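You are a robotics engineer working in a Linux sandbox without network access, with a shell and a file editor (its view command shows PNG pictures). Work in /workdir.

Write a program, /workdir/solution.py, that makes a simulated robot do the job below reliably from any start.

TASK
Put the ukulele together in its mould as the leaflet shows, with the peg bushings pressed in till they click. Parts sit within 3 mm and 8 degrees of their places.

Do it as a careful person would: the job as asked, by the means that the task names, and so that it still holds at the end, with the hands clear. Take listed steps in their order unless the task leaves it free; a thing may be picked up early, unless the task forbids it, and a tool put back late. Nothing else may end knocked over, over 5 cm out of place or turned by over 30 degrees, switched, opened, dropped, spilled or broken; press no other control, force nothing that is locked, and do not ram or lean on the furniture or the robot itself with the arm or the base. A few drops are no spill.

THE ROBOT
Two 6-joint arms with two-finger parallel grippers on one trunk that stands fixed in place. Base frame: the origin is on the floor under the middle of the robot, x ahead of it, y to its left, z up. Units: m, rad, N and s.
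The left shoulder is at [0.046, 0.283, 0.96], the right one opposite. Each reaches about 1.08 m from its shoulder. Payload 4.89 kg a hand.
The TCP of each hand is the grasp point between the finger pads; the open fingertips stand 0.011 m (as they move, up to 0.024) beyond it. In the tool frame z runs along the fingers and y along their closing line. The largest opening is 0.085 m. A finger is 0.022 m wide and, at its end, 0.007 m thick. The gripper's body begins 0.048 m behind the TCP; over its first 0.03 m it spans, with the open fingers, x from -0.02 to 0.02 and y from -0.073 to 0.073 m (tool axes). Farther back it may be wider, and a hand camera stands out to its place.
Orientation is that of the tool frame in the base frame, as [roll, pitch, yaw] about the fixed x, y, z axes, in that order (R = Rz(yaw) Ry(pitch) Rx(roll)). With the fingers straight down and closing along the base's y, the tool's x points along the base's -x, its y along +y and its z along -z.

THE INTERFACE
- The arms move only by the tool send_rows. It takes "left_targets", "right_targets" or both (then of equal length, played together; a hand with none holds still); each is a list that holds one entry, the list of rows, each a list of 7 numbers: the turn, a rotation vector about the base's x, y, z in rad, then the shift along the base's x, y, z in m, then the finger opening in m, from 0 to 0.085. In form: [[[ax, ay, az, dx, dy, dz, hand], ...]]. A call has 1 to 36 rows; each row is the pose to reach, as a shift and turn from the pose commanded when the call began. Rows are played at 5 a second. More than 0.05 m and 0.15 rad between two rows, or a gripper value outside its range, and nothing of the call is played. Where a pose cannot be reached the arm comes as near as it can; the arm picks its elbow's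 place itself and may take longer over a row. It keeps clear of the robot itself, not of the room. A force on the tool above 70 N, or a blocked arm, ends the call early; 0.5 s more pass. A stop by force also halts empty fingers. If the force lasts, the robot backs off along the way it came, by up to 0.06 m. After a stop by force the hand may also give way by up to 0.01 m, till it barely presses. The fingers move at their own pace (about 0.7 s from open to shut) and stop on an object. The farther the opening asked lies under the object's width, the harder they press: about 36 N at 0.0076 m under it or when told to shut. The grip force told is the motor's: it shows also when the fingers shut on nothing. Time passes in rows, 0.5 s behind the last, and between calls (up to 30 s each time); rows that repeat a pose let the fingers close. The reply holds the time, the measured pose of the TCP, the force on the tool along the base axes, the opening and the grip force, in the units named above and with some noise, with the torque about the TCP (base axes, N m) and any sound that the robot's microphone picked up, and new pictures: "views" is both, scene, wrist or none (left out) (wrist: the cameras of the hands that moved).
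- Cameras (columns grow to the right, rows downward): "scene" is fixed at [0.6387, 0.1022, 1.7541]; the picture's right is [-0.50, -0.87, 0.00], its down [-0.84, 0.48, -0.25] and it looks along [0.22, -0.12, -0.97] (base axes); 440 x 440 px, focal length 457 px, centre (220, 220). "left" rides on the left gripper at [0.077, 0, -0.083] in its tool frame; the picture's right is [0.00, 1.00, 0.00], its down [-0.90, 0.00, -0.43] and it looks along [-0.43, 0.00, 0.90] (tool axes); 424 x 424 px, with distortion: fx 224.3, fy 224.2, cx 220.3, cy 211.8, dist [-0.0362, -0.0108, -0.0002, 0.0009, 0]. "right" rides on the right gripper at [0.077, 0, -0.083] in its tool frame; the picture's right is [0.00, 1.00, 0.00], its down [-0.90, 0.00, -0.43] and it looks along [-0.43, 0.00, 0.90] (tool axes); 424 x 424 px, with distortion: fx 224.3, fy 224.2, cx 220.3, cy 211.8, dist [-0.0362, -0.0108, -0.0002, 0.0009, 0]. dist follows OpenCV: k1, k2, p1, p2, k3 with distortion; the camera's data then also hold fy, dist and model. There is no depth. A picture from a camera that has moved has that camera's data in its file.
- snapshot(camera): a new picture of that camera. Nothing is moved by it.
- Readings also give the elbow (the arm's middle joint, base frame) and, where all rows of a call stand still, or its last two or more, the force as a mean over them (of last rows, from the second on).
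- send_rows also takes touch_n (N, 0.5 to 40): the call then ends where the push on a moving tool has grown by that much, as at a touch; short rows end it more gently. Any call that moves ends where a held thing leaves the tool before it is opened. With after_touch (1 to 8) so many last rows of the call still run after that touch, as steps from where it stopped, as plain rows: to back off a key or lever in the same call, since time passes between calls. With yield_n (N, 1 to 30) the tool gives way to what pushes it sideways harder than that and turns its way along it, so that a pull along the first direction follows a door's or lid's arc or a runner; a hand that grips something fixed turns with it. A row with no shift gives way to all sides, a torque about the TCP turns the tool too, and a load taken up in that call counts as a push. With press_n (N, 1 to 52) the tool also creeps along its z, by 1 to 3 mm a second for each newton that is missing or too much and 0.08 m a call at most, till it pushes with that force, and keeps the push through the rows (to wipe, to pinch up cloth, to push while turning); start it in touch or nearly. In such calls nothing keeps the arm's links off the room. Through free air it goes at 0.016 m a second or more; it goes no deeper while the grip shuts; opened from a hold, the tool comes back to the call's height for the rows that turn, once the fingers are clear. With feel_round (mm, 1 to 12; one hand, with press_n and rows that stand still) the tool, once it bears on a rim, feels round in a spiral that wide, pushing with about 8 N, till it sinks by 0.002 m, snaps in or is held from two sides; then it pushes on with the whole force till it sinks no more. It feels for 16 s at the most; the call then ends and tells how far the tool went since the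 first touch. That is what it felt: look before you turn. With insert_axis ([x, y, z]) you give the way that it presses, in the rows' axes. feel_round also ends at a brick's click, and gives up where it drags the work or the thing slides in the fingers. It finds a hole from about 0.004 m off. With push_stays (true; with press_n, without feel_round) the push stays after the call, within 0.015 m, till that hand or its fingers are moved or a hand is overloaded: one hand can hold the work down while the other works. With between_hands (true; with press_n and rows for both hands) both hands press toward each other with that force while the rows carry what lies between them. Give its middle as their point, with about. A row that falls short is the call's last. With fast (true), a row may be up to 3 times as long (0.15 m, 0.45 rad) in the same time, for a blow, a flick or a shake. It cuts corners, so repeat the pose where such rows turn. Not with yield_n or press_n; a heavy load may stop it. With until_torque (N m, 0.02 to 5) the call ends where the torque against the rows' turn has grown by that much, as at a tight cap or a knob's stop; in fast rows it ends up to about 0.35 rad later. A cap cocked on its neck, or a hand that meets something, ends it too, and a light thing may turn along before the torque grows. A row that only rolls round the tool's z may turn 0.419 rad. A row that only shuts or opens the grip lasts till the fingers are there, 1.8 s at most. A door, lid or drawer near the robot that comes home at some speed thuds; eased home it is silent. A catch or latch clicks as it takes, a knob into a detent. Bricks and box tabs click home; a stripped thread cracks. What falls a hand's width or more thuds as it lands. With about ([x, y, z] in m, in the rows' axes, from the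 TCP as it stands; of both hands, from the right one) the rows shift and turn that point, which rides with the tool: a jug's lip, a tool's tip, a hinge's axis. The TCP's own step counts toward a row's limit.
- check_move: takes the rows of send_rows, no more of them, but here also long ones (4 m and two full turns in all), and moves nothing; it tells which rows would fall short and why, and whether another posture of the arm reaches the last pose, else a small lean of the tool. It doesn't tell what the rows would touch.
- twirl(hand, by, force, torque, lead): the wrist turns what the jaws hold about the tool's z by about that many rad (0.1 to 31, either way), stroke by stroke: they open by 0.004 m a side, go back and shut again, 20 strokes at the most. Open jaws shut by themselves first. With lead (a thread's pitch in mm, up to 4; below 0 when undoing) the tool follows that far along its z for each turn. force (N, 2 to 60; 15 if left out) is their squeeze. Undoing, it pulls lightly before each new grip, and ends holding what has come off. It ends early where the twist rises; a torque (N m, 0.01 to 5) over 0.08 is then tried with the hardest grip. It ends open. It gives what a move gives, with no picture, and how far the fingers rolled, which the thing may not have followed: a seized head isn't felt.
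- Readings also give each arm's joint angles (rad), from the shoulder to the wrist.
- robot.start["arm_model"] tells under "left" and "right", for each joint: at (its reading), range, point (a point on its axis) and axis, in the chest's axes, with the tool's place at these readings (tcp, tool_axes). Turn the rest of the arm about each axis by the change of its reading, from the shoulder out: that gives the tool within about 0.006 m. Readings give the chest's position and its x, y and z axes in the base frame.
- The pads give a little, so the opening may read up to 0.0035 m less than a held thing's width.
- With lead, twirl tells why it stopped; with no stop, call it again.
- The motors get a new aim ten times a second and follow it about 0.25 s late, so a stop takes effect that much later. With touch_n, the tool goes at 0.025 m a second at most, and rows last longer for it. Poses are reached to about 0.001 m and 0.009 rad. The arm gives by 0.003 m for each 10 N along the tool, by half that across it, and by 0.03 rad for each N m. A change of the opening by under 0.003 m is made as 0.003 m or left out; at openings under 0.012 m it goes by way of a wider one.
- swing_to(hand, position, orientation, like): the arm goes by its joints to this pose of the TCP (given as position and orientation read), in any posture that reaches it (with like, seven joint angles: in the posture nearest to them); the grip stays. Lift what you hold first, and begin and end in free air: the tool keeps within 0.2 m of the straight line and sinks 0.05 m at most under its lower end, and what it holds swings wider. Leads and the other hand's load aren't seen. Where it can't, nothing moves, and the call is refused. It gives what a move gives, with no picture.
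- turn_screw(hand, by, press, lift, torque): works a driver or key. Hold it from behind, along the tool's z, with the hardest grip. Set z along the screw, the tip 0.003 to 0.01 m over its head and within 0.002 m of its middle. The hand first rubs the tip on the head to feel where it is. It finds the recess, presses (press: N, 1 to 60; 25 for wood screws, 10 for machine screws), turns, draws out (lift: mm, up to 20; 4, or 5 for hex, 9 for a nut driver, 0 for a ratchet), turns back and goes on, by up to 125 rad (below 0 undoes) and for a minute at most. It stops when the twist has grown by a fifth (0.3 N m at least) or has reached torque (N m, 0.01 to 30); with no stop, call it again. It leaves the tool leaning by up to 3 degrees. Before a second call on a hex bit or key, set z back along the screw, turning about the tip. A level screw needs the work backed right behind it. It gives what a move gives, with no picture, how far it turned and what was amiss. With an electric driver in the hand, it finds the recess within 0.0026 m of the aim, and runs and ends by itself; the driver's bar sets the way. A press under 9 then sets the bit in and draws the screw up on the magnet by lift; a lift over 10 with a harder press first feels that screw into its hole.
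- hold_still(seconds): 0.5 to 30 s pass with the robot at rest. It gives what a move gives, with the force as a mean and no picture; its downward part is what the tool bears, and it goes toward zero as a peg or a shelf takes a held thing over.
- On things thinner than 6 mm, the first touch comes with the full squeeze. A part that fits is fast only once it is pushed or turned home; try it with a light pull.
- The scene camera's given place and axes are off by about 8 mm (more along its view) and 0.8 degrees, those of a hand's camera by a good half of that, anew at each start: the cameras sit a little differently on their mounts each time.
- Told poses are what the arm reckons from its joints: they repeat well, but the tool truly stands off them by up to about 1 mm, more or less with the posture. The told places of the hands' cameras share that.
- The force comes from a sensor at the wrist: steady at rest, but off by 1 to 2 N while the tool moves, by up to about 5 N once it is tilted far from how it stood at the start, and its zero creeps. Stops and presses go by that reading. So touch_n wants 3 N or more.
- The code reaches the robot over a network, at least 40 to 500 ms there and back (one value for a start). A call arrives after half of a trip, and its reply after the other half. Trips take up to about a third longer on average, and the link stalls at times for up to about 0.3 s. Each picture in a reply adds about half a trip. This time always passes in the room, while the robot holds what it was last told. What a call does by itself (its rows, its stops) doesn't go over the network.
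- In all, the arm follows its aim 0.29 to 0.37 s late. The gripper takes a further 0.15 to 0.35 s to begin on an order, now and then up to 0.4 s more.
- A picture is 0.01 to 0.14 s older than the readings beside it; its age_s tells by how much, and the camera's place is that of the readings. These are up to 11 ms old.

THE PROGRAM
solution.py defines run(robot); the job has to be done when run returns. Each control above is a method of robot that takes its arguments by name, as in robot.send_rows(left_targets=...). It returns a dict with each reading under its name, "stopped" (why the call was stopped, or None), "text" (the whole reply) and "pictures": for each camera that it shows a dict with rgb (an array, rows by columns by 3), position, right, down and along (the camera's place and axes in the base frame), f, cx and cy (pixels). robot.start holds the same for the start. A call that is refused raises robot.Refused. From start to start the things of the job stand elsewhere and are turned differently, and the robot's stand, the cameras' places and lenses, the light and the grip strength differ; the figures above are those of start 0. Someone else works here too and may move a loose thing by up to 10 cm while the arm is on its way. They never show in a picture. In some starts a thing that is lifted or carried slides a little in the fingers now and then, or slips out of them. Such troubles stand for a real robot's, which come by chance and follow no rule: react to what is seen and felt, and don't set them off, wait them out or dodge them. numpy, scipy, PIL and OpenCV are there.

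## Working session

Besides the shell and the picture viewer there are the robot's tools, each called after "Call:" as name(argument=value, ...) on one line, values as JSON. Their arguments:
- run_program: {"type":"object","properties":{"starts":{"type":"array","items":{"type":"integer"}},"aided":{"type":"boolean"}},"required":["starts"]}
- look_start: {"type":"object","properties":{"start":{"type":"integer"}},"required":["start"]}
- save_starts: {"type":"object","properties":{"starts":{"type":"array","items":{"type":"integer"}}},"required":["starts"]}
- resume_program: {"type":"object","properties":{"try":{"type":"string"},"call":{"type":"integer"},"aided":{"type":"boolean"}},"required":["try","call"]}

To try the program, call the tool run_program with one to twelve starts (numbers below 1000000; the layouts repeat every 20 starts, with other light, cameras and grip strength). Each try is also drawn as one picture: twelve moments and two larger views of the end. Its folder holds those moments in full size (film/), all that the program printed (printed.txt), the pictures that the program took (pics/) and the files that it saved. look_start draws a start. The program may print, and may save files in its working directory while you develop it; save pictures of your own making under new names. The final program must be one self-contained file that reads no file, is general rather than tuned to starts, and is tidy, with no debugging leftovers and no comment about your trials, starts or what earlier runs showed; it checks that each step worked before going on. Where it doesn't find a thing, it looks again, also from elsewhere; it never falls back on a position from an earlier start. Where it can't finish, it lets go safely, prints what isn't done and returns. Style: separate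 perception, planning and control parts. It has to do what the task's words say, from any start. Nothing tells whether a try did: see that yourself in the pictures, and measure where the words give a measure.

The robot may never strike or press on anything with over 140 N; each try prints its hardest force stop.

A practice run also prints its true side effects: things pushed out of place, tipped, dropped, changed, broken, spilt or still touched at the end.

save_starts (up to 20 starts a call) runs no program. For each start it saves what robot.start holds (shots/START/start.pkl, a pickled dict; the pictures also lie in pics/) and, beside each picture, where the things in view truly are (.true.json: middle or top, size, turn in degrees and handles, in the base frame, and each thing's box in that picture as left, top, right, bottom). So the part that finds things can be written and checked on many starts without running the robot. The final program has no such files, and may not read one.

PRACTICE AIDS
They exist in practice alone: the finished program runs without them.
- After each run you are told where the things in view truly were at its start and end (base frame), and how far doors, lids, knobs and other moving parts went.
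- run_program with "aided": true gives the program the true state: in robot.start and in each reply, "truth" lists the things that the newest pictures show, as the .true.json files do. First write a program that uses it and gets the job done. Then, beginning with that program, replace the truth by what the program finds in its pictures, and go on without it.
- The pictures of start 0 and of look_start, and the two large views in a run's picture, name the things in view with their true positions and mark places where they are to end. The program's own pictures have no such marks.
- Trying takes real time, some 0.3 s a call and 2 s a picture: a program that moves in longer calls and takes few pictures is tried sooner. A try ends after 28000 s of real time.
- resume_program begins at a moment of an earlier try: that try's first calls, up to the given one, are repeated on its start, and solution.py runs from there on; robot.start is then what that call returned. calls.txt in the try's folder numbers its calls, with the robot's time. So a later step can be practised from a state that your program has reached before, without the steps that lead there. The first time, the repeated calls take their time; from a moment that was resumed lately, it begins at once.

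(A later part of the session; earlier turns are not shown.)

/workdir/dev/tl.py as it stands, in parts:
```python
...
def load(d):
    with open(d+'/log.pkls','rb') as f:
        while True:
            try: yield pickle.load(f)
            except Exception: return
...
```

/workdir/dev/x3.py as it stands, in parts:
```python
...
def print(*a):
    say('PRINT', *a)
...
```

Call:
run_program(starts=[1009,1010,1011,1012,1013,1014,1015,1016,1017,1018], aided=false)

```text
start 1009: the program ran to its end; ended at 1299 s after 523 calls; force stops 0; side effects: none; picture: runs/050_start1009/film.png
truly, at the start (base frame, m): short brace middle [1.029, 0.115, 0.754], turned 0.0 degrees; long brace middle [1.074, 0.12, 0.754], turned 1.0 degrees; soundboard middle [0.757, 0.241, 0.756], turned -90.0 degrees; ukulele neck middle [0.885, 0.194, 0.768], turned -90.0 degrees; fretboard middle [0.701, -0.131, 0.754], turned -90.0 degrees; bridge middle [0.686, 0.055, 0.744], turned -10.0 degrees; tuning peg middle [0.813, -0.029, 0.769], turned -90.0 degrees; tuning peg middle [0.813, -0.071, 0.769], turned -90.0 degrees; string nut middle [0.777, -0.115, 0.756], turned 0.0 degrees; saddle middle [0.777, -0.2, 0.756], turned 0.0 degrees; peg bushing middle [0.82, -0.157, 0.759], turned -93.0 degrees; peg bushing middle [0.817, -0.201, 0.759], turned -88.0 degrees; peg bushing middle [0.813, -0.231, 0.759], turned -90.0 degrees; dome knob middle [0.697, 0.414, 0.749], turned -90.0 degrees; dome knob middle [0.749, 0.414, 0.749], turned -90.0 degrees; switch tip middle [0.691, 0.484, 0.753], turned -90.0 degrees
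truly, at the end (base frame, m): soundboard middle [0.96, -0.125, 0.808], turned -90.0 degrees; ukulele neck middle [0.96, 0.133, 0.783], turned -90.0 degrees; fretboard middle [0.96, 0.07, 0.809], turned -90.0 degrees; bridge middle [0.96, -0.163, 0.811], turned -90.0 degrees; tuning peg middle [0.975, 0.22, 0.791], turned -90.0 degrees; tuning peg middle [0.945, 0.257, 0.791], turned -90.0 degrees; tuning peg middle [0.975, 0.257, 0.791], turned -90.0 degrees; tuning peg middle [0.945, 0.22, 0.791], turned -90.0 degrees; string nut middle [0.96, 0.188, 0.811], turned 90.0 degrees; saddle middle [0.961, -0.157, 0.816], turned 91.0 degrees; peg bushing middle [0.975, 0.256, 0.802], turned -72.0 degrees; peg bushing middle [0.945, 0.256, 0.802], turned -146.0 degrees; peg bushing middle [0.975, 0.219, 0.802], turned -64.0 degrees; peg bushing middle [0.945, 0.219, 0.802], turned -73.0 degrees; white plug middle [0.715, -0.532, 0.746], turned 90.0 degrees; white plug middle [0.715, -0.488, 0.746], turned 90.0 degrees
bridge pin: the part slipped out of the fingers

start 1010: the program ran to its end; ended at 1112 s after 493 calls; force stops 0; side effects: none; picture: runs/050_start1010/film.png
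truly, at the start (base frame, m): short brace middle [1.006, 0.14, 0.746], turned 5.0 degrees; long brace middle [1.059, 0.092, 0.754], turned 2.0 degrees; soundboard middle [0.757, 0.241, 0.756], turned -90.0 degrees; ukulele neck middle [0.885, 0.194, 0.768], turned -90.0 degrees; fretboard middle [0.711, -0.128, 0.754], turned -95.0 degrees; bridge middle [0.725, 0.062, 0.744], turned 0.0 degrees; tuning peg middle [0.813, 0.055, 0.769], turned -90.0 degrees; tuning peg middle [0.813, 0.013, 0.769], turned -90.0 degrees; tuning peg middle [0.813, -0.029, 0.769], turned -90.0 degrees; tuning peg middle [0.813, -0.071, 0.769], turned -90.0 degrees; string nut middle [0.777, -0.115, 0.756], turned 0.0 degrees; saddle middle [0.777, -0.2, 0.756], turned 0.0 degrees; peg bushing middle [0.813, -0.231, 0.759], turned -90.0 degrees; green plug middle [0.715, -0.308, 0.746], turned 90.0 degrees; green plug middle [0.715, -0.352, 0.746], turned 90.0 degrees; orange plug middle [0.715, -0.398, 0.746], turned 90.0 degrees
truly, at the end (base frame, m): soundboard middle [0.96, -0.124, 0.808], turned -90.0 degrees; ukulele neck middle [0.96, 0.134, 0.783], turned -90.0 degrees; fretboard middle [0.96, 0.071, 0.809], turned -90.0 degrees; bridge middle [0.961, -0.162, 0.811], turned -89.0 degrees; tuning peg middle [0.976, 0.256, 0.791], turned -90.0 degrees; tuning peg middle [0.946, 0.256, 0.791], turned -90.0 degrees; tuning peg middle [0.946, 0.219, 0.791], turned -90.0 degrees; tuning peg middle [0.975, 0.219, 0.791], turned -90.0 degrees; string nut middle [0.961, 0.188, 0.811], turned 90.0 degrees; saddle middle [0.96, -0.156, 0.816], turned 91.0 degrees; peg bushing middle [0.976, 0.257, 0.802], turned -71.0 degrees; peg bushing middle [0.976, 0.22, 0.802], turned -52.0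 degrees; peg bushing middle [0.946, 0.257, 0.802], turned -60.0 degrees; peg bushing middle [0.946, 0.22, 0.802], turned -57.0 degrees; knurled nut middle [0.691, 0.522, 0.755], turned -90.0 degrees; white plug middle [0.715, -0.532, 0.746], turned 90.0 degrees

start 1011: the program ran to its end; ended at 1253 s after 528 calls; force stops 0; side effects: none; picture: runs/050_start1011/film.png
truly, at the start (base frame, m): short brace middle [1.023, 0.144, 0.753], turned -6.0 degrees; long brace middle [1.08, 0.134, 0.746], turned -1.0 degrees; soundboard middle [0.757, 0.241, 0.756], turned -90.0 degrees; ukulele neck middle [0.885, 0.194, 0.768], turned -90.0 degrees; fretboard middle [0.701, -0.131, 0.754], turned -90.0 degrees; bridge middle [0.679, 0.044, 0.744], turned 21.0 degrees; tuning peg middle [0.813, 0.055, 0.769], turned -90.0 degrees; tuning peg middle [0.813, 0.013, 0.769], turned -90.0 degrees; tuning peg middle [0.813, -0.029, 0.769], turned -90.0 degrees; tuning peg middle [0.813, -0.071, 0.769], turned -90.0 degrees; string nut middle [0.777, -0.115, 0.756], turned 0.0 degrees; saddle middle [0.777, -0.2, 0.756], turned 0.0 degrees; peg bushing middle [0.803, -0.12, 0.759], turned -96.0 degrees; peg bushing middle [0.807, -0.166, 0.759], turned -96.0 degrees; peg bushing middle [0.813, -0.195, 0.759], turned -90.0 degrees; peg bushing middle [0.813, -0.231, 0.759], turned -90.0 degrees
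truly, at the end (base frame, m): soundboard middle [0.959, -0.125, 0.808], turned -91.0 degrees; ukulele neck middle [0.959, 0.133, 0.783], turned -90.0 degrees; fretboard middle [0.959, 0.07, 0.809], turned -90.0 degrees; bridge middle [0.958, -0.163, 0.811], turned -91.0 degrees; tuning peg middle [0.975, 0.219, 0.791], turned -90.0 degrees; tuning peg middle [0.975, 0.256, 0.791], turned -90.0 degrees; tuning peg middle [0.945, 0.219, 0.791], turned -90.0 degrees; tuning peg middle [0.945, 0.256, 0.791], turned -90.0 degrees; string nut middle [0.96, 0.187, 0.811], turned 90.0 degrees; saddle middle [0.958, -0.157, 0.816], turned 89.0 degrees; peg bushing middle [0.945, 0.256, 0.802], turned -63.0 degrees; peg bushing middle [0.975, 0.256, 0.802], turned -44.0 degrees; peg bushing middle [0.975, 0.219, 0.802], turned -41.0 degrees; peg bushing middle [0.945, 0.219, 0.802], turned -65.0 degrees; knurled nut middle [0.691, 0.56, 0.755], turned -90.0 degrees; knurled nut middle [0.691, 0.522, 0.755], turned -90.0 degrees

start 1012: the program ran to its end; ended at 1268 s after 523 calls; force stops 0; side effects: none; picture: runs/050_start1012/film.png
truly, at the start (base frame, m): short brace middle [1.022, 0.141, 0.753], turned -6.0 degrees; long brace middle [1.08, 0.168, 0.746], turned 16.0 degrees; soundboard middle [0.757, 0.241, 0.756], turned -90.0 degrees; ukulele neck middle [0.885, 0.194, 0.768], turned -90.0 degrees; fretboard middle [0.711, -0.125, 0.754], turned -95.0 degrees; bridge middle [0.68, 0.066, 0.744], turned -23.0 degrees; tuning peg middle [0.813, 0.055, 0.769], turned -90.0 degrees; tuning peg middle [0.813, 0.013, 0.769], turned -90.0 degrees; tuning peg middle [0.813, -0.029, 0.769], turned -90.0 degrees; tuning peg middle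 [0.813, -0.071, 0.769], turned -90.0 degrees; bridge pin middle [0.777, -0.042, 0.759], turned -90.0 degrees; string nut middle [0.777, -0.115, 0.756], turned 0.0 degrees; saddle middle [0.777, -0.2, 0.756], turned 0.0 degrees; peg bushing middle [0.813, -0.123, 0.759], turned -90.0 degrees; peg bushing middle [0.815, -0.152, 0.759], turned -95.0 degrees; peg bushing middle [0.801, -0.197, 0.759], turned -83.0 degrees
truly, at the end (base frame, m): soundboard middle [0.96, -0.124, 0.808], turned -90.0 degrees; ukulele neck middle [0.96, 0.134, 0.783], turned -90.0 degrees; fretboard middle [0.96, 0.071, 0.809], turned -90.0 degrees; bridge middle [0.96, -0.163, 0.811], turned -90.0 degrees; tuning peg middle [0.945, 0.257, 0.791], turned -90.0 degrees; tuning peg middle [0.975, 0.22, 0.791], turned -90.0 degrees; tuning peg middle [0.945, 0.22, 0.791], turned -90.0 degrees; tuning peg middle [0.975, 0.257, 0.791], turned -90.0 degrees; string nut middle [0.959, 0.188, 0.811], turned 90.0 degrees; saddle middle [0.961, -0.157, 0.816], turned 90.0 degrees; peg bushing middle [0.945, 0.257, 0.802], turned -65.0 degrees; peg bushing middle [0.975, 0.256, 0.802], turned -37.0 degrees; peg bushing middle [0.975, 0.219, 0.802], turned -111.0 degrees; peg bushing middle [0.945, 0.22, 0.802], turned -74.0 degrees; white plug middle [0.716, -0.532, 0.746], turned 90.0 degrees; white plug middle [0.716, -0.488, 0.746], turned 90.0 degrees

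start 1013: the program ran to its end; ended at 1366 s after 497 calls; force stops 0; side effects: none; picture: runs/050_start1013/film.png
truly, at the start (base frame, m): short brace middle [1.018, 0.142, 0.753], turned -8.0 degrees; long brace middle [1.059, 0.129, 0.754], turned -6.0 degrees; soundboard middle [0.757, 0.241, 0.756], turned -90.0 degrees; ukulele neck middle [0.885, 0.194, 0.768], turned -90.0 degrees; fretboard middle [0.698, -0.128, 0.754], turned -88.0 degrees; bridge middle [0.715, 0.066, 0.744], turned 1.0 degrees; tuning peg middle [0.813, 0.055, 0.769], turned -90.0 degrees; bridge pin middle [0.777, 0.06, 0.759], turned -90.0 degrees; tuning peg middle [0.813, 0.013, 0.769], turned -90.0 degrees; bridge pin middle [0.777, 0.026, 0.759], turned -90.0 degrees; tuning peg middle [0.813, -0.029, 0.769], turned -90.0 degrees; bridge pin middle [0.777, -0.008, 0.759], turned -90.0 degrees; tuning peg middle [0.813, -0.071, 0.769], turned -90.0 degrees; bridge pin middle [0.777, -0.042, 0.759], turned -90.0 degrees; string nut middle [0.777, -0.115, 0.756], turned 0.0 degrees; saddle middle [0.777, -0.2, 0.756], turned 0.0 degrees
truly, at the end (base frame, m): soundboard middle [0.96, -0.125, 0.808], turned -90.0 degrees; ukulele neck middle [0.961, 0.133, 0.783], turned -90.0 degrees; fretboard middle [0.96, 0.07, 0.809], turned -90.0 degrees; bridge middle [0.96, -0.164, 0.811], turned -90.0 degrees; tuning peg middle [0.946, 0.256, 0.791], turned -90.0 degrees; tuning peg middle [0.945, 0.219, 0.791], turned -90.0 degrees; tuning peg middle [0.975, 0.256, 0.791], turned -90.0 degrees; tuning peg middle [0.975, 0.219, 0.791], turned -90.0 degrees; string nut middle [0.961, 0.188, 0.811], turned 90.0 degrees; saddle middle [0.96, -0.158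, 0.816], turned 90.0 degrees; peg bushing middle [0.976, 0.256, 0.802], turned -60.0 degrees; peg bushing middle [0.946, 0.256, 0.802], turned -66.0 degrees; peg bushing middle [0.946, 0.219, 0.802], turned -72.0 degrees; peg bushing middle [0.976, 0.219, 0.802], turned -140.0 degrees; white plug middle [0.715, -0.532, 0.746], turned 90.0 degrees; white plug middle [0.715, -0.488, 0.746], turned 90.0 degrees
bridge: the part slipped out of the fingers

start 1014: the program ran to its end; ended at 1555 s after 633 calls; force stops 0; side effects: none; picture: runs/050_start1014/film.png
truly, at the start (base frame, m): short brace middle [1.009, 0.115, 0.743], turned 2.0 degrees; long brace middle [1.072, 0.14, 0.754], turned -4.0 degrees; soundboard middle [0.757, 0.241, 0.756], turned -90.0 degrees; ukulele neck middle [0.885, 0.194, 0.768], turned -90.0 degrees; fretboard middle [0.701, -0.131, 0.754], turned -90.0 degrees; bridge middle [0.683, 0.065, 0.744], turned 27.0 degrees; tuning peg middle [0.813, 0.055, 0.769], turned -90.0 degrees; bridge pin middle [0.777, 0.06, 0.759], turned -90.0 degrees; tuning peg middle [0.813, 0.013, 0.769], turned -90.0 degrees; bridge pin middle [0.777, 0.026, 0.759], turned -90.0 degrees; tuning peg middle [0.813, -0.029, 0.769], turned -90.0 degrees; string nut middle [0.777, -0.115, 0.756], turned 0.0 degrees; saddle middle [0.777, -0.2, 0.756], turned 0.0 degrees; peg bushing middle [0.813, -0.231, 0.759], turned -90.0 degrees; green plug middle [0.715, -0.308, 0.746], turned 90.0 degrees; green plug middle [0.715, -0.352, 0.746], turned 90.0 degrees
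truly, at the end (base frame, m): soundboard middle [0.96, -0.124, 0.808], turned -90.0 degrees; ukulele neck middle [0.961, 0.134, 0.783], turned -90.0 degrees; fretboard middle [0.96, 0.072, 0.809], turned -90.0 degrees; bridge middle [0.96, -0.162, 0.811], turned -90.0 degrees; tuning peg middle [0.946, 0.257, 0.791], turned -90.0 degrees; tuning peg middle [0.976, 0.22, 0.791], turned -90.0 degrees; tuning peg middle [0.946, 0.22, 0.791], turned -90.0 degrees; tuning peg middle [0.976, 0.257, 0.791], turned -90.0 degrees; string nut middle [0.961, 0.189, 0.811], turned 90.0 degrees; peg bushing middle [0.946, 0.257, 0.802], turned -73.0 degrees; peg bushing middle [0.976, 0.257, 0.802], turned -153.0 degrees; peg bushing middle [0.976, 0.22, 0.802], turned -69.0 degrees; peg bushing middle [0.946, 0.22, 0.802], turned -67.0 degrees; white plug middle [0.715, -0.532, 0.746], turned 90.0 degrees; white plug middle [0.715, -0.488, 0.746], turned 90.0 degrees; purple plug middle [0.715, -0.577, 0.746], turned 90.0 degrees
long brace: the long brace does not show where it was
bridge pin: the arm fell short

start 1015: the program ran to its end; ended at 1410 s after 560 calls; force stops 0; side effects: none; picture: runs/050_start1015/film.png
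truly, at the start (base frame, m): short brace middle [1.006, 0.116, 0.746], turned 0.0 degrees; long brace middle [1.063, 0.099, 0.754], turned 2.0 degrees; soundboard middle [0.757, 0.241, 0.756], turned -90.0 degrees; ukulele neck middle [0.885, 0.194, 0.768], turned -90.0 degrees; fretboard middle [0.701, -0.131, 0.754], turned -90.0 degrees; bridge middle [0.723, 0.043, 0.744], turned -1.0 degrees; tuning peg middle [0.813, 0.055, 0.769], turned -90.0 degrees; tuning peg middle [0.813, 0.013, 0.769], turned -90.0 degrees; tuning peg middle [0.813, -0.029, 0.769], turned -90.0 degrees; tuning peg middle [0.813, -0.071, 0.769], turned -90.0 degrees; string nut middle [0.777, -0.115, 0.756], turned 0.0 degrees; saddle middle [0.777, -0.2, 0.756], turned 0.0 degrees; peg bushing middle [0.815, -0.102, 0.759], turned -100.0 degrees; green plug middle [0.715, -0.308, 0.746], turned 90.0 degrees; green plug middle [0.715, -0.352, 0.746], turned 90.0 degrees; orange plug middle [0.715, -0.398, 0.746], turned 90.0 degrees
truly, at the end (base frame, m): soundboard middle [0.961, -0.125, 0.808], turned -89.0 degrees; ukulele neck middle [0.96, 0.133, 0.783], turned -90.0 degrees; fretboard middle [0.96, 0.07, 0.809], turned -90.0 degrees; bridge middle [0.961, -0.163, 0.811], turned -89.0 degrees; tuning peg middle [0.945, 0.257, 0.791], turned -90.0 degrees; tuning peg middle [0.975, 0.257, 0.791], turned -90.0 degrees; tuning peg middle [0.975, 0.22, 0.791], turned -90.0 degrees; tuning peg middle [0.945, 0.22, 0.791], turned -90.0 degrees; string nut middle [0.961, 0.188, 0.811], turned 90.0 degrees; saddle middle [0.962, -0.157, 0.816], turned 91.0 degrees; peg bushing middle [0.975, 0.256, 0.802], turned 15.0 degrees; peg bushing middle [0.945, 0.256, 0.802], turned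 -86.0 degrees; peg bushing middle [0.975, 0.219, 0.802], turned -31.0 degrees; peg bushing middle [0.945, 0.219, 0.802], turned -24.0 degrees; white plug middle [0.715, -0.532, 0.746], turned 90.0 degrees; white plug middle [0.715, -0.488, 0.746], turned 90.0 degrees
neck: the neck has jammed
neck: the neck has jammed
peg bushing: the part slipped out of the fingers

start 1016: the program ran to its end; ended at 2719 s after 1023 calls; force stops 0; side effects: uke saddle on the floor; picture: runs/050_start1016/film.png
truly, at the start (base frame, m): short brace middle [1.026, 0.117, 0.754], turned 4.0 degrees; long brace middle [1.064, 0.103, 0.754], turned -9.0 degrees; soundboard middle [0.757, 0.241, 0.756], turned -90.0 degrees; ukulele neck middle [0.885, 0.194, 0.768], turned -90.0 degrees; fretboard middle [0.701, -0.131, 0.754], turned -90.0 degrees; bridge middle [0.712, 0.048, 0.744], turned 12.0 degrees; tuning peg middle [0.813, 0.055, 0.769], turned -90.0 degrees; tuning peg middle [0.813, 0.013, 0.769], turned -90.0 degrees; tuning peg middle [0.813, -0.029, 0.769], turned -90.0 degrees; tuning peg middle [0.813, -0.071, 0.769], turned -90.0 degrees; bridge pin middle [0.777, -0.042, 0.759], turned -90.0 degrees; string nut middle [0.777, -0.115, 0.756], turned 0.0 degrees; saddle middle [0.777, -0.2, 0.756], turned 0.0 degrees; peg bushing middle [0.813, -0.123, 0.759], turned -90.0 degrees; peg bushing middle [0.813, -0.159, 0.759], turned -90.0 degrees; peg bushing middle [0.813, -0.195, 0.759], turned -90.0 degrees
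truly, at the end (base frame, m): soundboard middle [0.959, -0.124, 0.808], turned -91.0 degrees; ukulele neck middle [0.961, 0.135, 0.783], turned -90.0 degrees; fretboard middle [0.96, 0.072, 0.809], turned -90.0 degrees; bridge middle [0.959, -0.162, 0.811], turned -91.0 degrees; bridge pin middle [0.777, 0.06, 0.759], turned -90.0 degrees; tuning peg middle [0.975, 0.22, 0.791], turned -90.0 degrees; bridge pin middle [0.777, 0.026, 0.759], turned -90.0 degrees; bridge pin middle [0.777, -0.042, 0.759], turned -90.0 degrees; string nut middle [0.961, 0.189, 0.811], turned 90.0 degrees; peg bushing middle [0.976, 0.22, 0.802], turned -128.0 degrees; knurled nut middle [0.691, 0.522, 0.755], turned -90.0 degrees; switch tip middle [0.691, 0.484, 0.753], turned -90.0 degrees; white plug middle [0.716, -0.532, 0.746], turned 90.0 degrees; white plug middle [0.716, -0.488, 0.746], turned 90.0 degrees; purple plug middle [0.716, -0.576, 0.746], turned 90.0 degrees; orange plug middle [0.716, -0.442, 0.746], turned 90.0 degrees
tuning peg: the part slipped out of the fingers
tuning peg: the tuning peg does not go in
peg bushing: the part slipped out of the fingers
peg bushing: the part slipped out of the fingers
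saddle: the saddle does not go in
saddle: the saddle does not go in
saddle: the part slipped out of the fingers
saddle: the saddle does not show where it was
saddle: the fingers met something at the saddle
saddle: the fingers met something at the saddle
saddle: the saddle does not show where it was
Stopped: the saddle could not be put in. Not put in: saddle, bridge pin, bridge pin, bridge pin, bridge pin.

start 1017: the program ran to its end; ended at 1538 s after 624 calls; force stops 0; side effects: none; picture: runs/050_start1017/film.png
truly, at the start (base frame, m): short brace middle [1.0, 0.086, 0.746], turned 0.0 degrees; long brace middle [1.061, 0.095, 0.754], turned -5.0 degrees; soundboard middle [0.757, 0.241, 0.756], turned -90.0 degrees; ukulele neck middle [0.885, 0.194, 0.768], turned -90.0 degrees; fretboard middle [0.701, -0.131, 0.754], turned -90.0 degrees; bridge middle [0.692, 0.048, 0.744], turned -16.0 degrees; tuning peg middle [0.813, 0.055, 0.769], turned -90.0 degrees; tuning peg middle [0.813, 0.013, 0.769], turned -90.0 degrees; tuning peg middle [0.813, -0.029, 0.769], turned -90.0 degrees; tuning peg middle [0.813, -0.071, 0.769], turned -90.0 degrees; string nut middle [0.777, -0.115, 0.756], turned 0.0 degrees; saddle middle [0.777, -0.2, 0.756], turned 0.0 degrees; peg bushing middle [0.809, -0.201, 0.759], turned -99.0 degrees; peg bushing middle [0.813, -0.231, 0.759], turned -90.0 degrees; green plug middle [0.716, -0.308, 0.746], turned 90.0 degrees; green plug middle [0.716, -0.352, 0.746], turned 90.0 degrees
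truly, at the end (base frame, m): soundboard middle [0.96, -0.124, 0.808], turned -90.0 degrees; ukulele neck middle [0.959, 0.134, 0.783], turned -90.0 degrees; fretboard middle [0.96, 0.071, 0.809], turned -90.0 degrees; bridge middle [0.96, -0.162, 0.811], turned -90.0 degrees; tuning peg middle [0.975, 0.22, 0.791], turned -90.0 degrees; tuning peg middle [0.945, 0.257, 0.791], turned -90.0 degrees; tuning peg middle [0.945, 0.22, 0.791], turned -90.0 degrees; tuning peg middle [0.975, 0.257, 0.791], turned -90.0 degrees; string nut middle [0.959, 0.188, 0.811], turned 90.0 degrees; saddle middle [0.961, -0.156, 0.816], turned 90.0 degrees; peg bushing middle [0.944, 0.256, 0.802], turned -70.0 degrees; peg bushing middle [0.974, 0.257, 0.802], turned -64.0 degrees; peg bushing middle [0.974, 0.22, 0.802], turned -64.0 degrees; peg bushing middle [0.944, 0.219, 0.802], turned -64.0 degrees; white plug middle [0.716, -0.532, 0.746], turned 90.0 degrees; white plug middle [0.716, -0.488, 0.746], turned 90.0 degrees
long brace: the long brace does not show where it was

start 1018: the program ran to its end; ended at 1248 s after 545 calls; force stops 0; side effects: none; picture: runs/050_start1018/film.png
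truly, at the start (base frame, m): short brace middle [1.027, 0.116, 0.754], turned -3.0 degrees; long brace middle [1.069, 0.109, 0.754], turned 4.0 degrees; soundboard middle [0.757, 0.241, 0.756], turned -90.0 degrees; ukulele neck middle [0.885, 0.194, 0.768], turned -90.0 degrees; fretboard middle [0.701, -0.131, 0.754], turned -90.0 degrees; bridge middle [0.686, 0.049, 0.744], turned -12.0 degrees; tuning peg middle [0.813, 0.055, 0.769], turned -90.0 degrees; tuning peg middle [0.813, 0.013, 0.769], turned -90.0 degrees; tuning peg middle [0.813, -0.029, 0.769], turned -90.0 degrees; tuning peg middle [0.813, -0.071, 0.769], turned -90.0 degrees; string nut middle [0.777, -0.115, 0.756], turned 0.0 degrees; saddle middle [0.777, -0.2, 0.756], turned 0.0 degrees; peg bushing middle [0.817, -0.189, 0.759], turned -87.0 degrees; peg bushing middle [0.805, -0.219, 0.759], turned -87.0 degrees; green plug middle [0.715, -0.308, 0.746], turned 90.0 degrees; green plug middle [0.715, -0.352, 0.746], turned 90.0 degrees
truly, at the end (base frame, m): soundboard middle [0.96, -0.125, 0.808], turned -90.0 degrees; ukulele neck middle [0.961, 0.133, 0.783], turned -90.0 degrees; fretboard middle [0.961, 0.071, 0.809], turned -90.0 degrees; bridge middle [0.96, -0.163, 0.811], turned -90.0 degrees; tuning peg middle [0.946, 0.22, 0.791], turned -90.0 degrees; tuning peg middle [0.946, 0.257, 0.791], turned -90.0 degrees; tuning peg middle [0.975, 0.257, 0.791], turned -90.0 degrees; tuning peg middle [0.975, 0.22, 0.791], turned -89.0 degrees; string nut middle [0.96, 0.188, 0.811], turned 90.0 degrees; saddle middle [0.96, -0.158, 0.816], turned 90.0 degrees; peg bushing middle [0.976, 0.256, 0.802], turned -47.0 degrees; peg bushing middle [0.946, 0.256, 0.802], turned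 -30.0 degrees; peg bushing middle [0.976, 0.219, 0.802], turned -32.0 degrees; peg bushing middle [0.946, 0.219, 0.802], turned -69.0 degrees; white plug middle [0.715, -0.532, 0.746], turned 90.0 degrees; white plug middle [0.715, -0.488, 0.746], turned 90.0 degrees
peg bushing: the part slipped out of the fingers
fretboard: the part slipped out of the fingers
```

```bash
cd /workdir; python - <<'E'
import cv2,glob,json,os,numpy as np
def crop(f,pt,half,out=400):
    j=json.load(open(f[:-4]+'.json')); im=cv2.imread(f); d=np.array(pt)-j['position']
    z=d@j['along']; u=j['cx']+j['f']*(d@j['right'])/z; v=j['cy']+j['f']*(d@j['down'])/z; r=half*j['f']/z
    M=np.array([[out/(2*r),0,out/2-u*out/(2*r)],[0,out/(2*r),out/2-v*out/(2*r)]])
    return cv2.warpAffine(im,M,(out,out),flags=cv2.INTER_CUBIC)
def aim(f):
    j=json.load(open(f[:-4]+'.json')); p=np.array(j['position']);a=np.array(j['along']); return p+a*(0.815-p[2])/a[2]
A=[];B=[]
for st in (1009,1010,1011,1012,1013,1014,1015,1017,1018):
    fs=sorted(glob.glob(f'runs/050_start{st}/pics/*.png'),key=lambda f:int(os.path.basename(f).split('_')[0]))
    r=[f for f in fs if 'right' in f][-1]; l=[f for f in fs if 'left' in f][-1]
    a=crop(r,(.96,-.163,.815),.045); b=crop(l,(.96,.22,.81),.06)
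    for im,f in ((a,r),(b,l)): cv2.putText(im,f'{st} '+os.path.basename(f),(4,16),0,.55,(255,0,0),2)
    A.append(a);B.append(b); print(st,[os.path.basename(f) for f in fs[-4:]])
for L,n in ((A,'a'),(B,'b')): cv2.imwrite(f'v/{n}.png',np.vstack([np.hstack(L[i:i+3]) for i in (0,3,6)]))
E
cmp solution.py runs/050_start1009/solution.py && echo same; grep -c . runs/050_start1016/calls.txt; ls runs/050_start1016/film
```

```text
1009 ['561_right.png', '563_right.png', '571_right.png', '574_left.png']
1010 ['523_right.png', '534_right.png', '536_right.png', '539_left.png']
1011 ['562_right.png', '573_right.png', '575_right.png', '578_left.png']
1012 ['555_right.png', '563_right.png', '566_left.png', '576_left.png']
1013 ['536_right.png', '538_right.png', '546_right.png', '549_left.png']
1014 ['672_right.png', '674_right.png', '682_right.png', '685_left.png']
1015 ['597_right.png', '599_right.png', '607_right.png', '610_left.png']
1017 ['657_right.png', '665_right.png', '668_left.png', '677_left.png']
1018 ['581_right.png', '583_right.png', '591_right.png', '594_left.png']
same
1023
00_0s.png
01_82s.png
02_138s.png
03_238s.png
04_379s.png
05_591s.png
06_954s.png
07_1255s.png
08_1553s.png
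09_1916s.png
10_2254s.png
11_2719s.png
```

View /workdir/v/a.png

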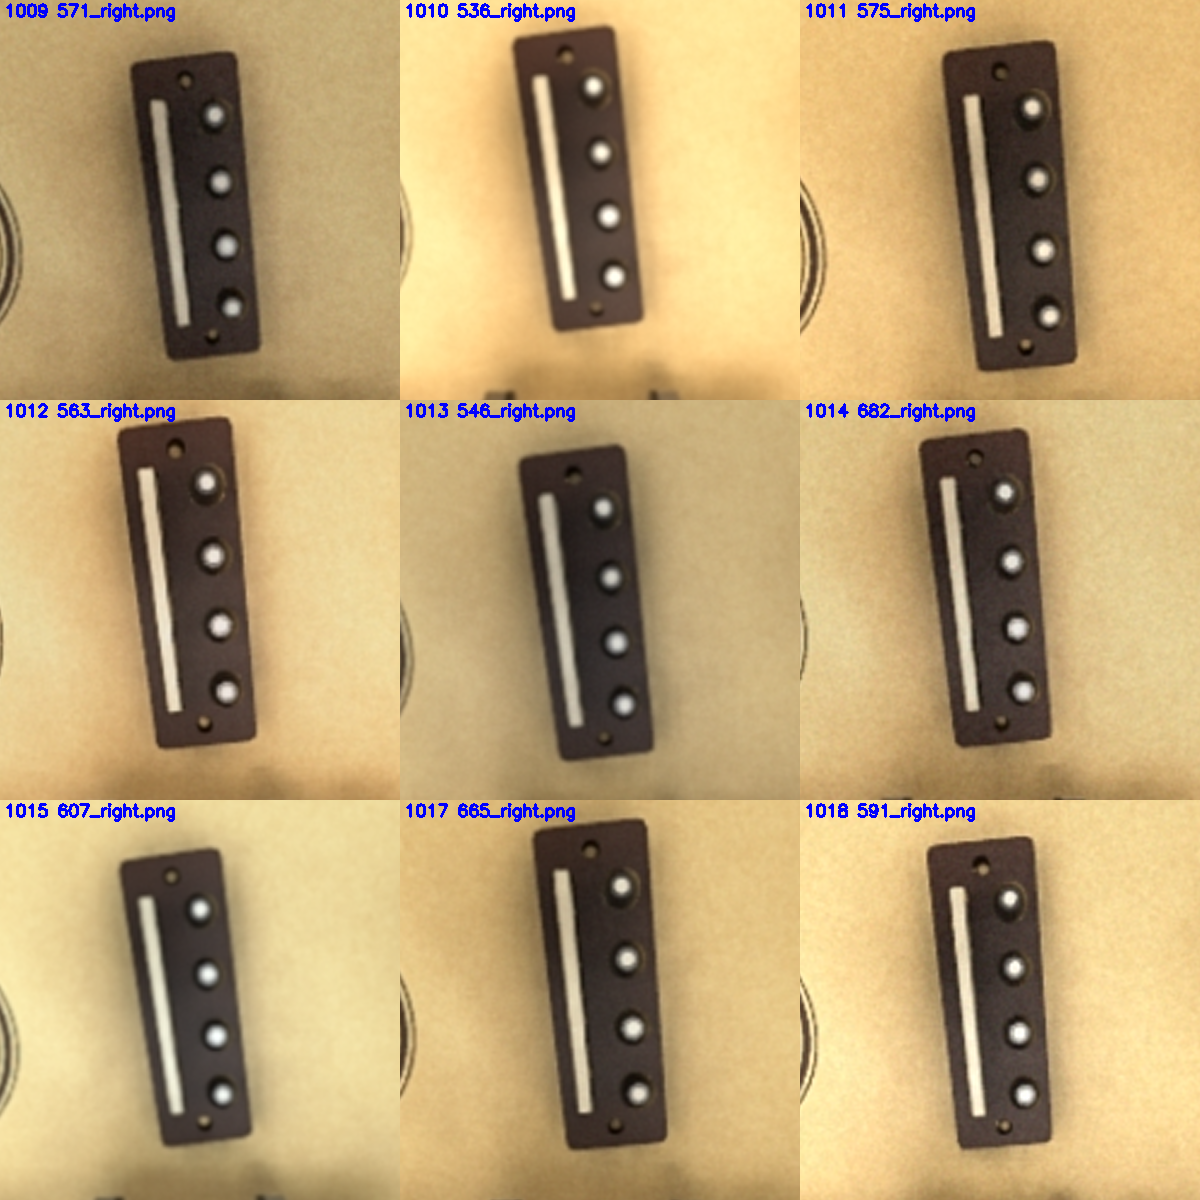

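View /workdir/v/b.png

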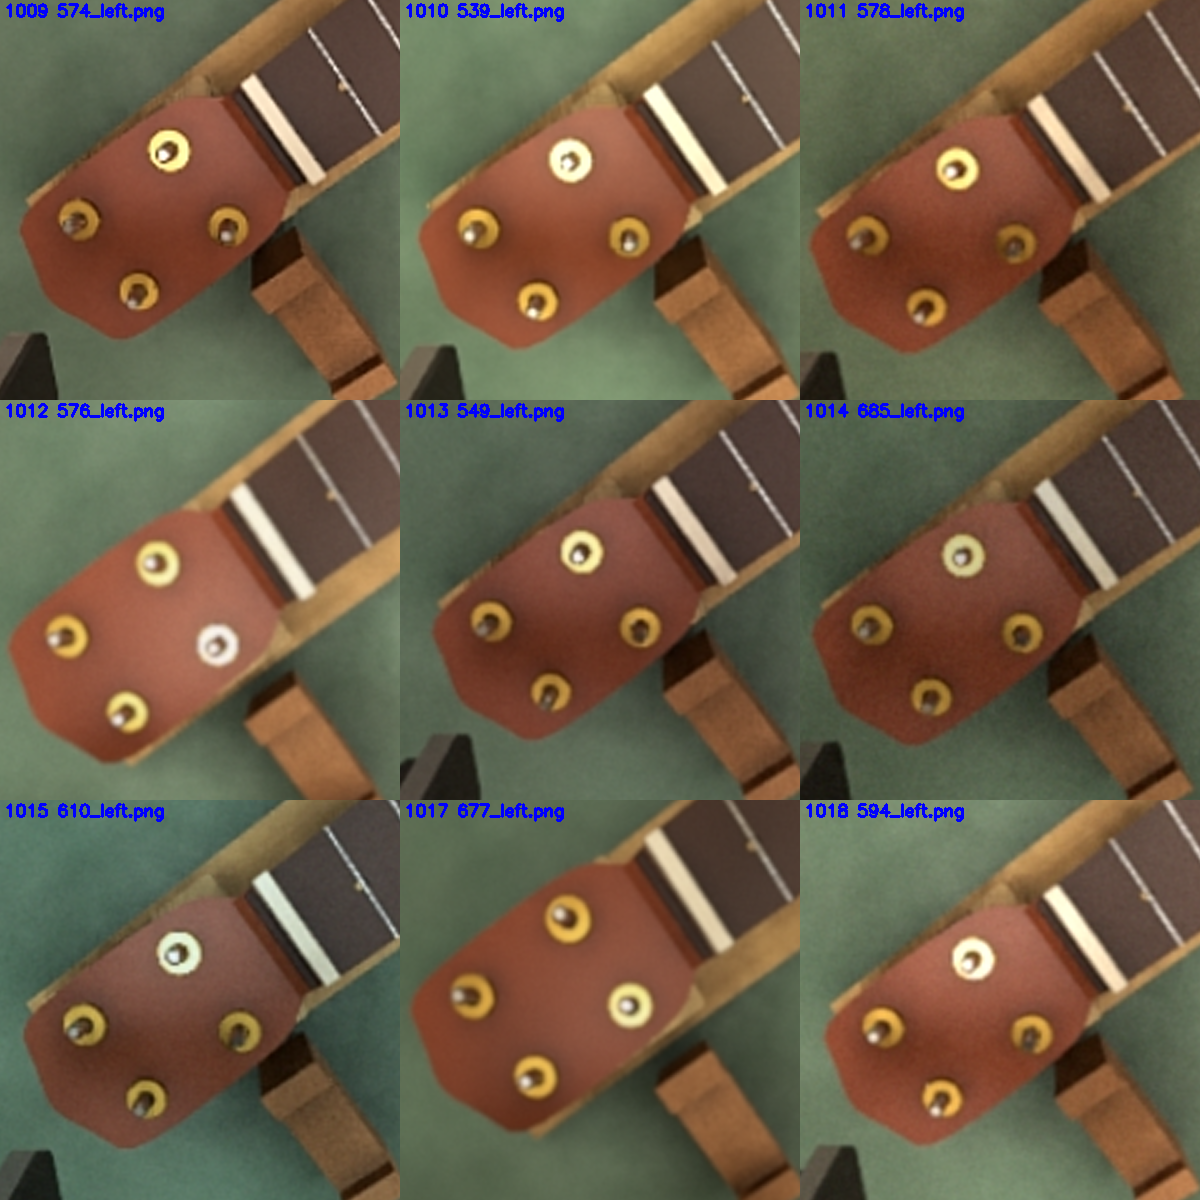

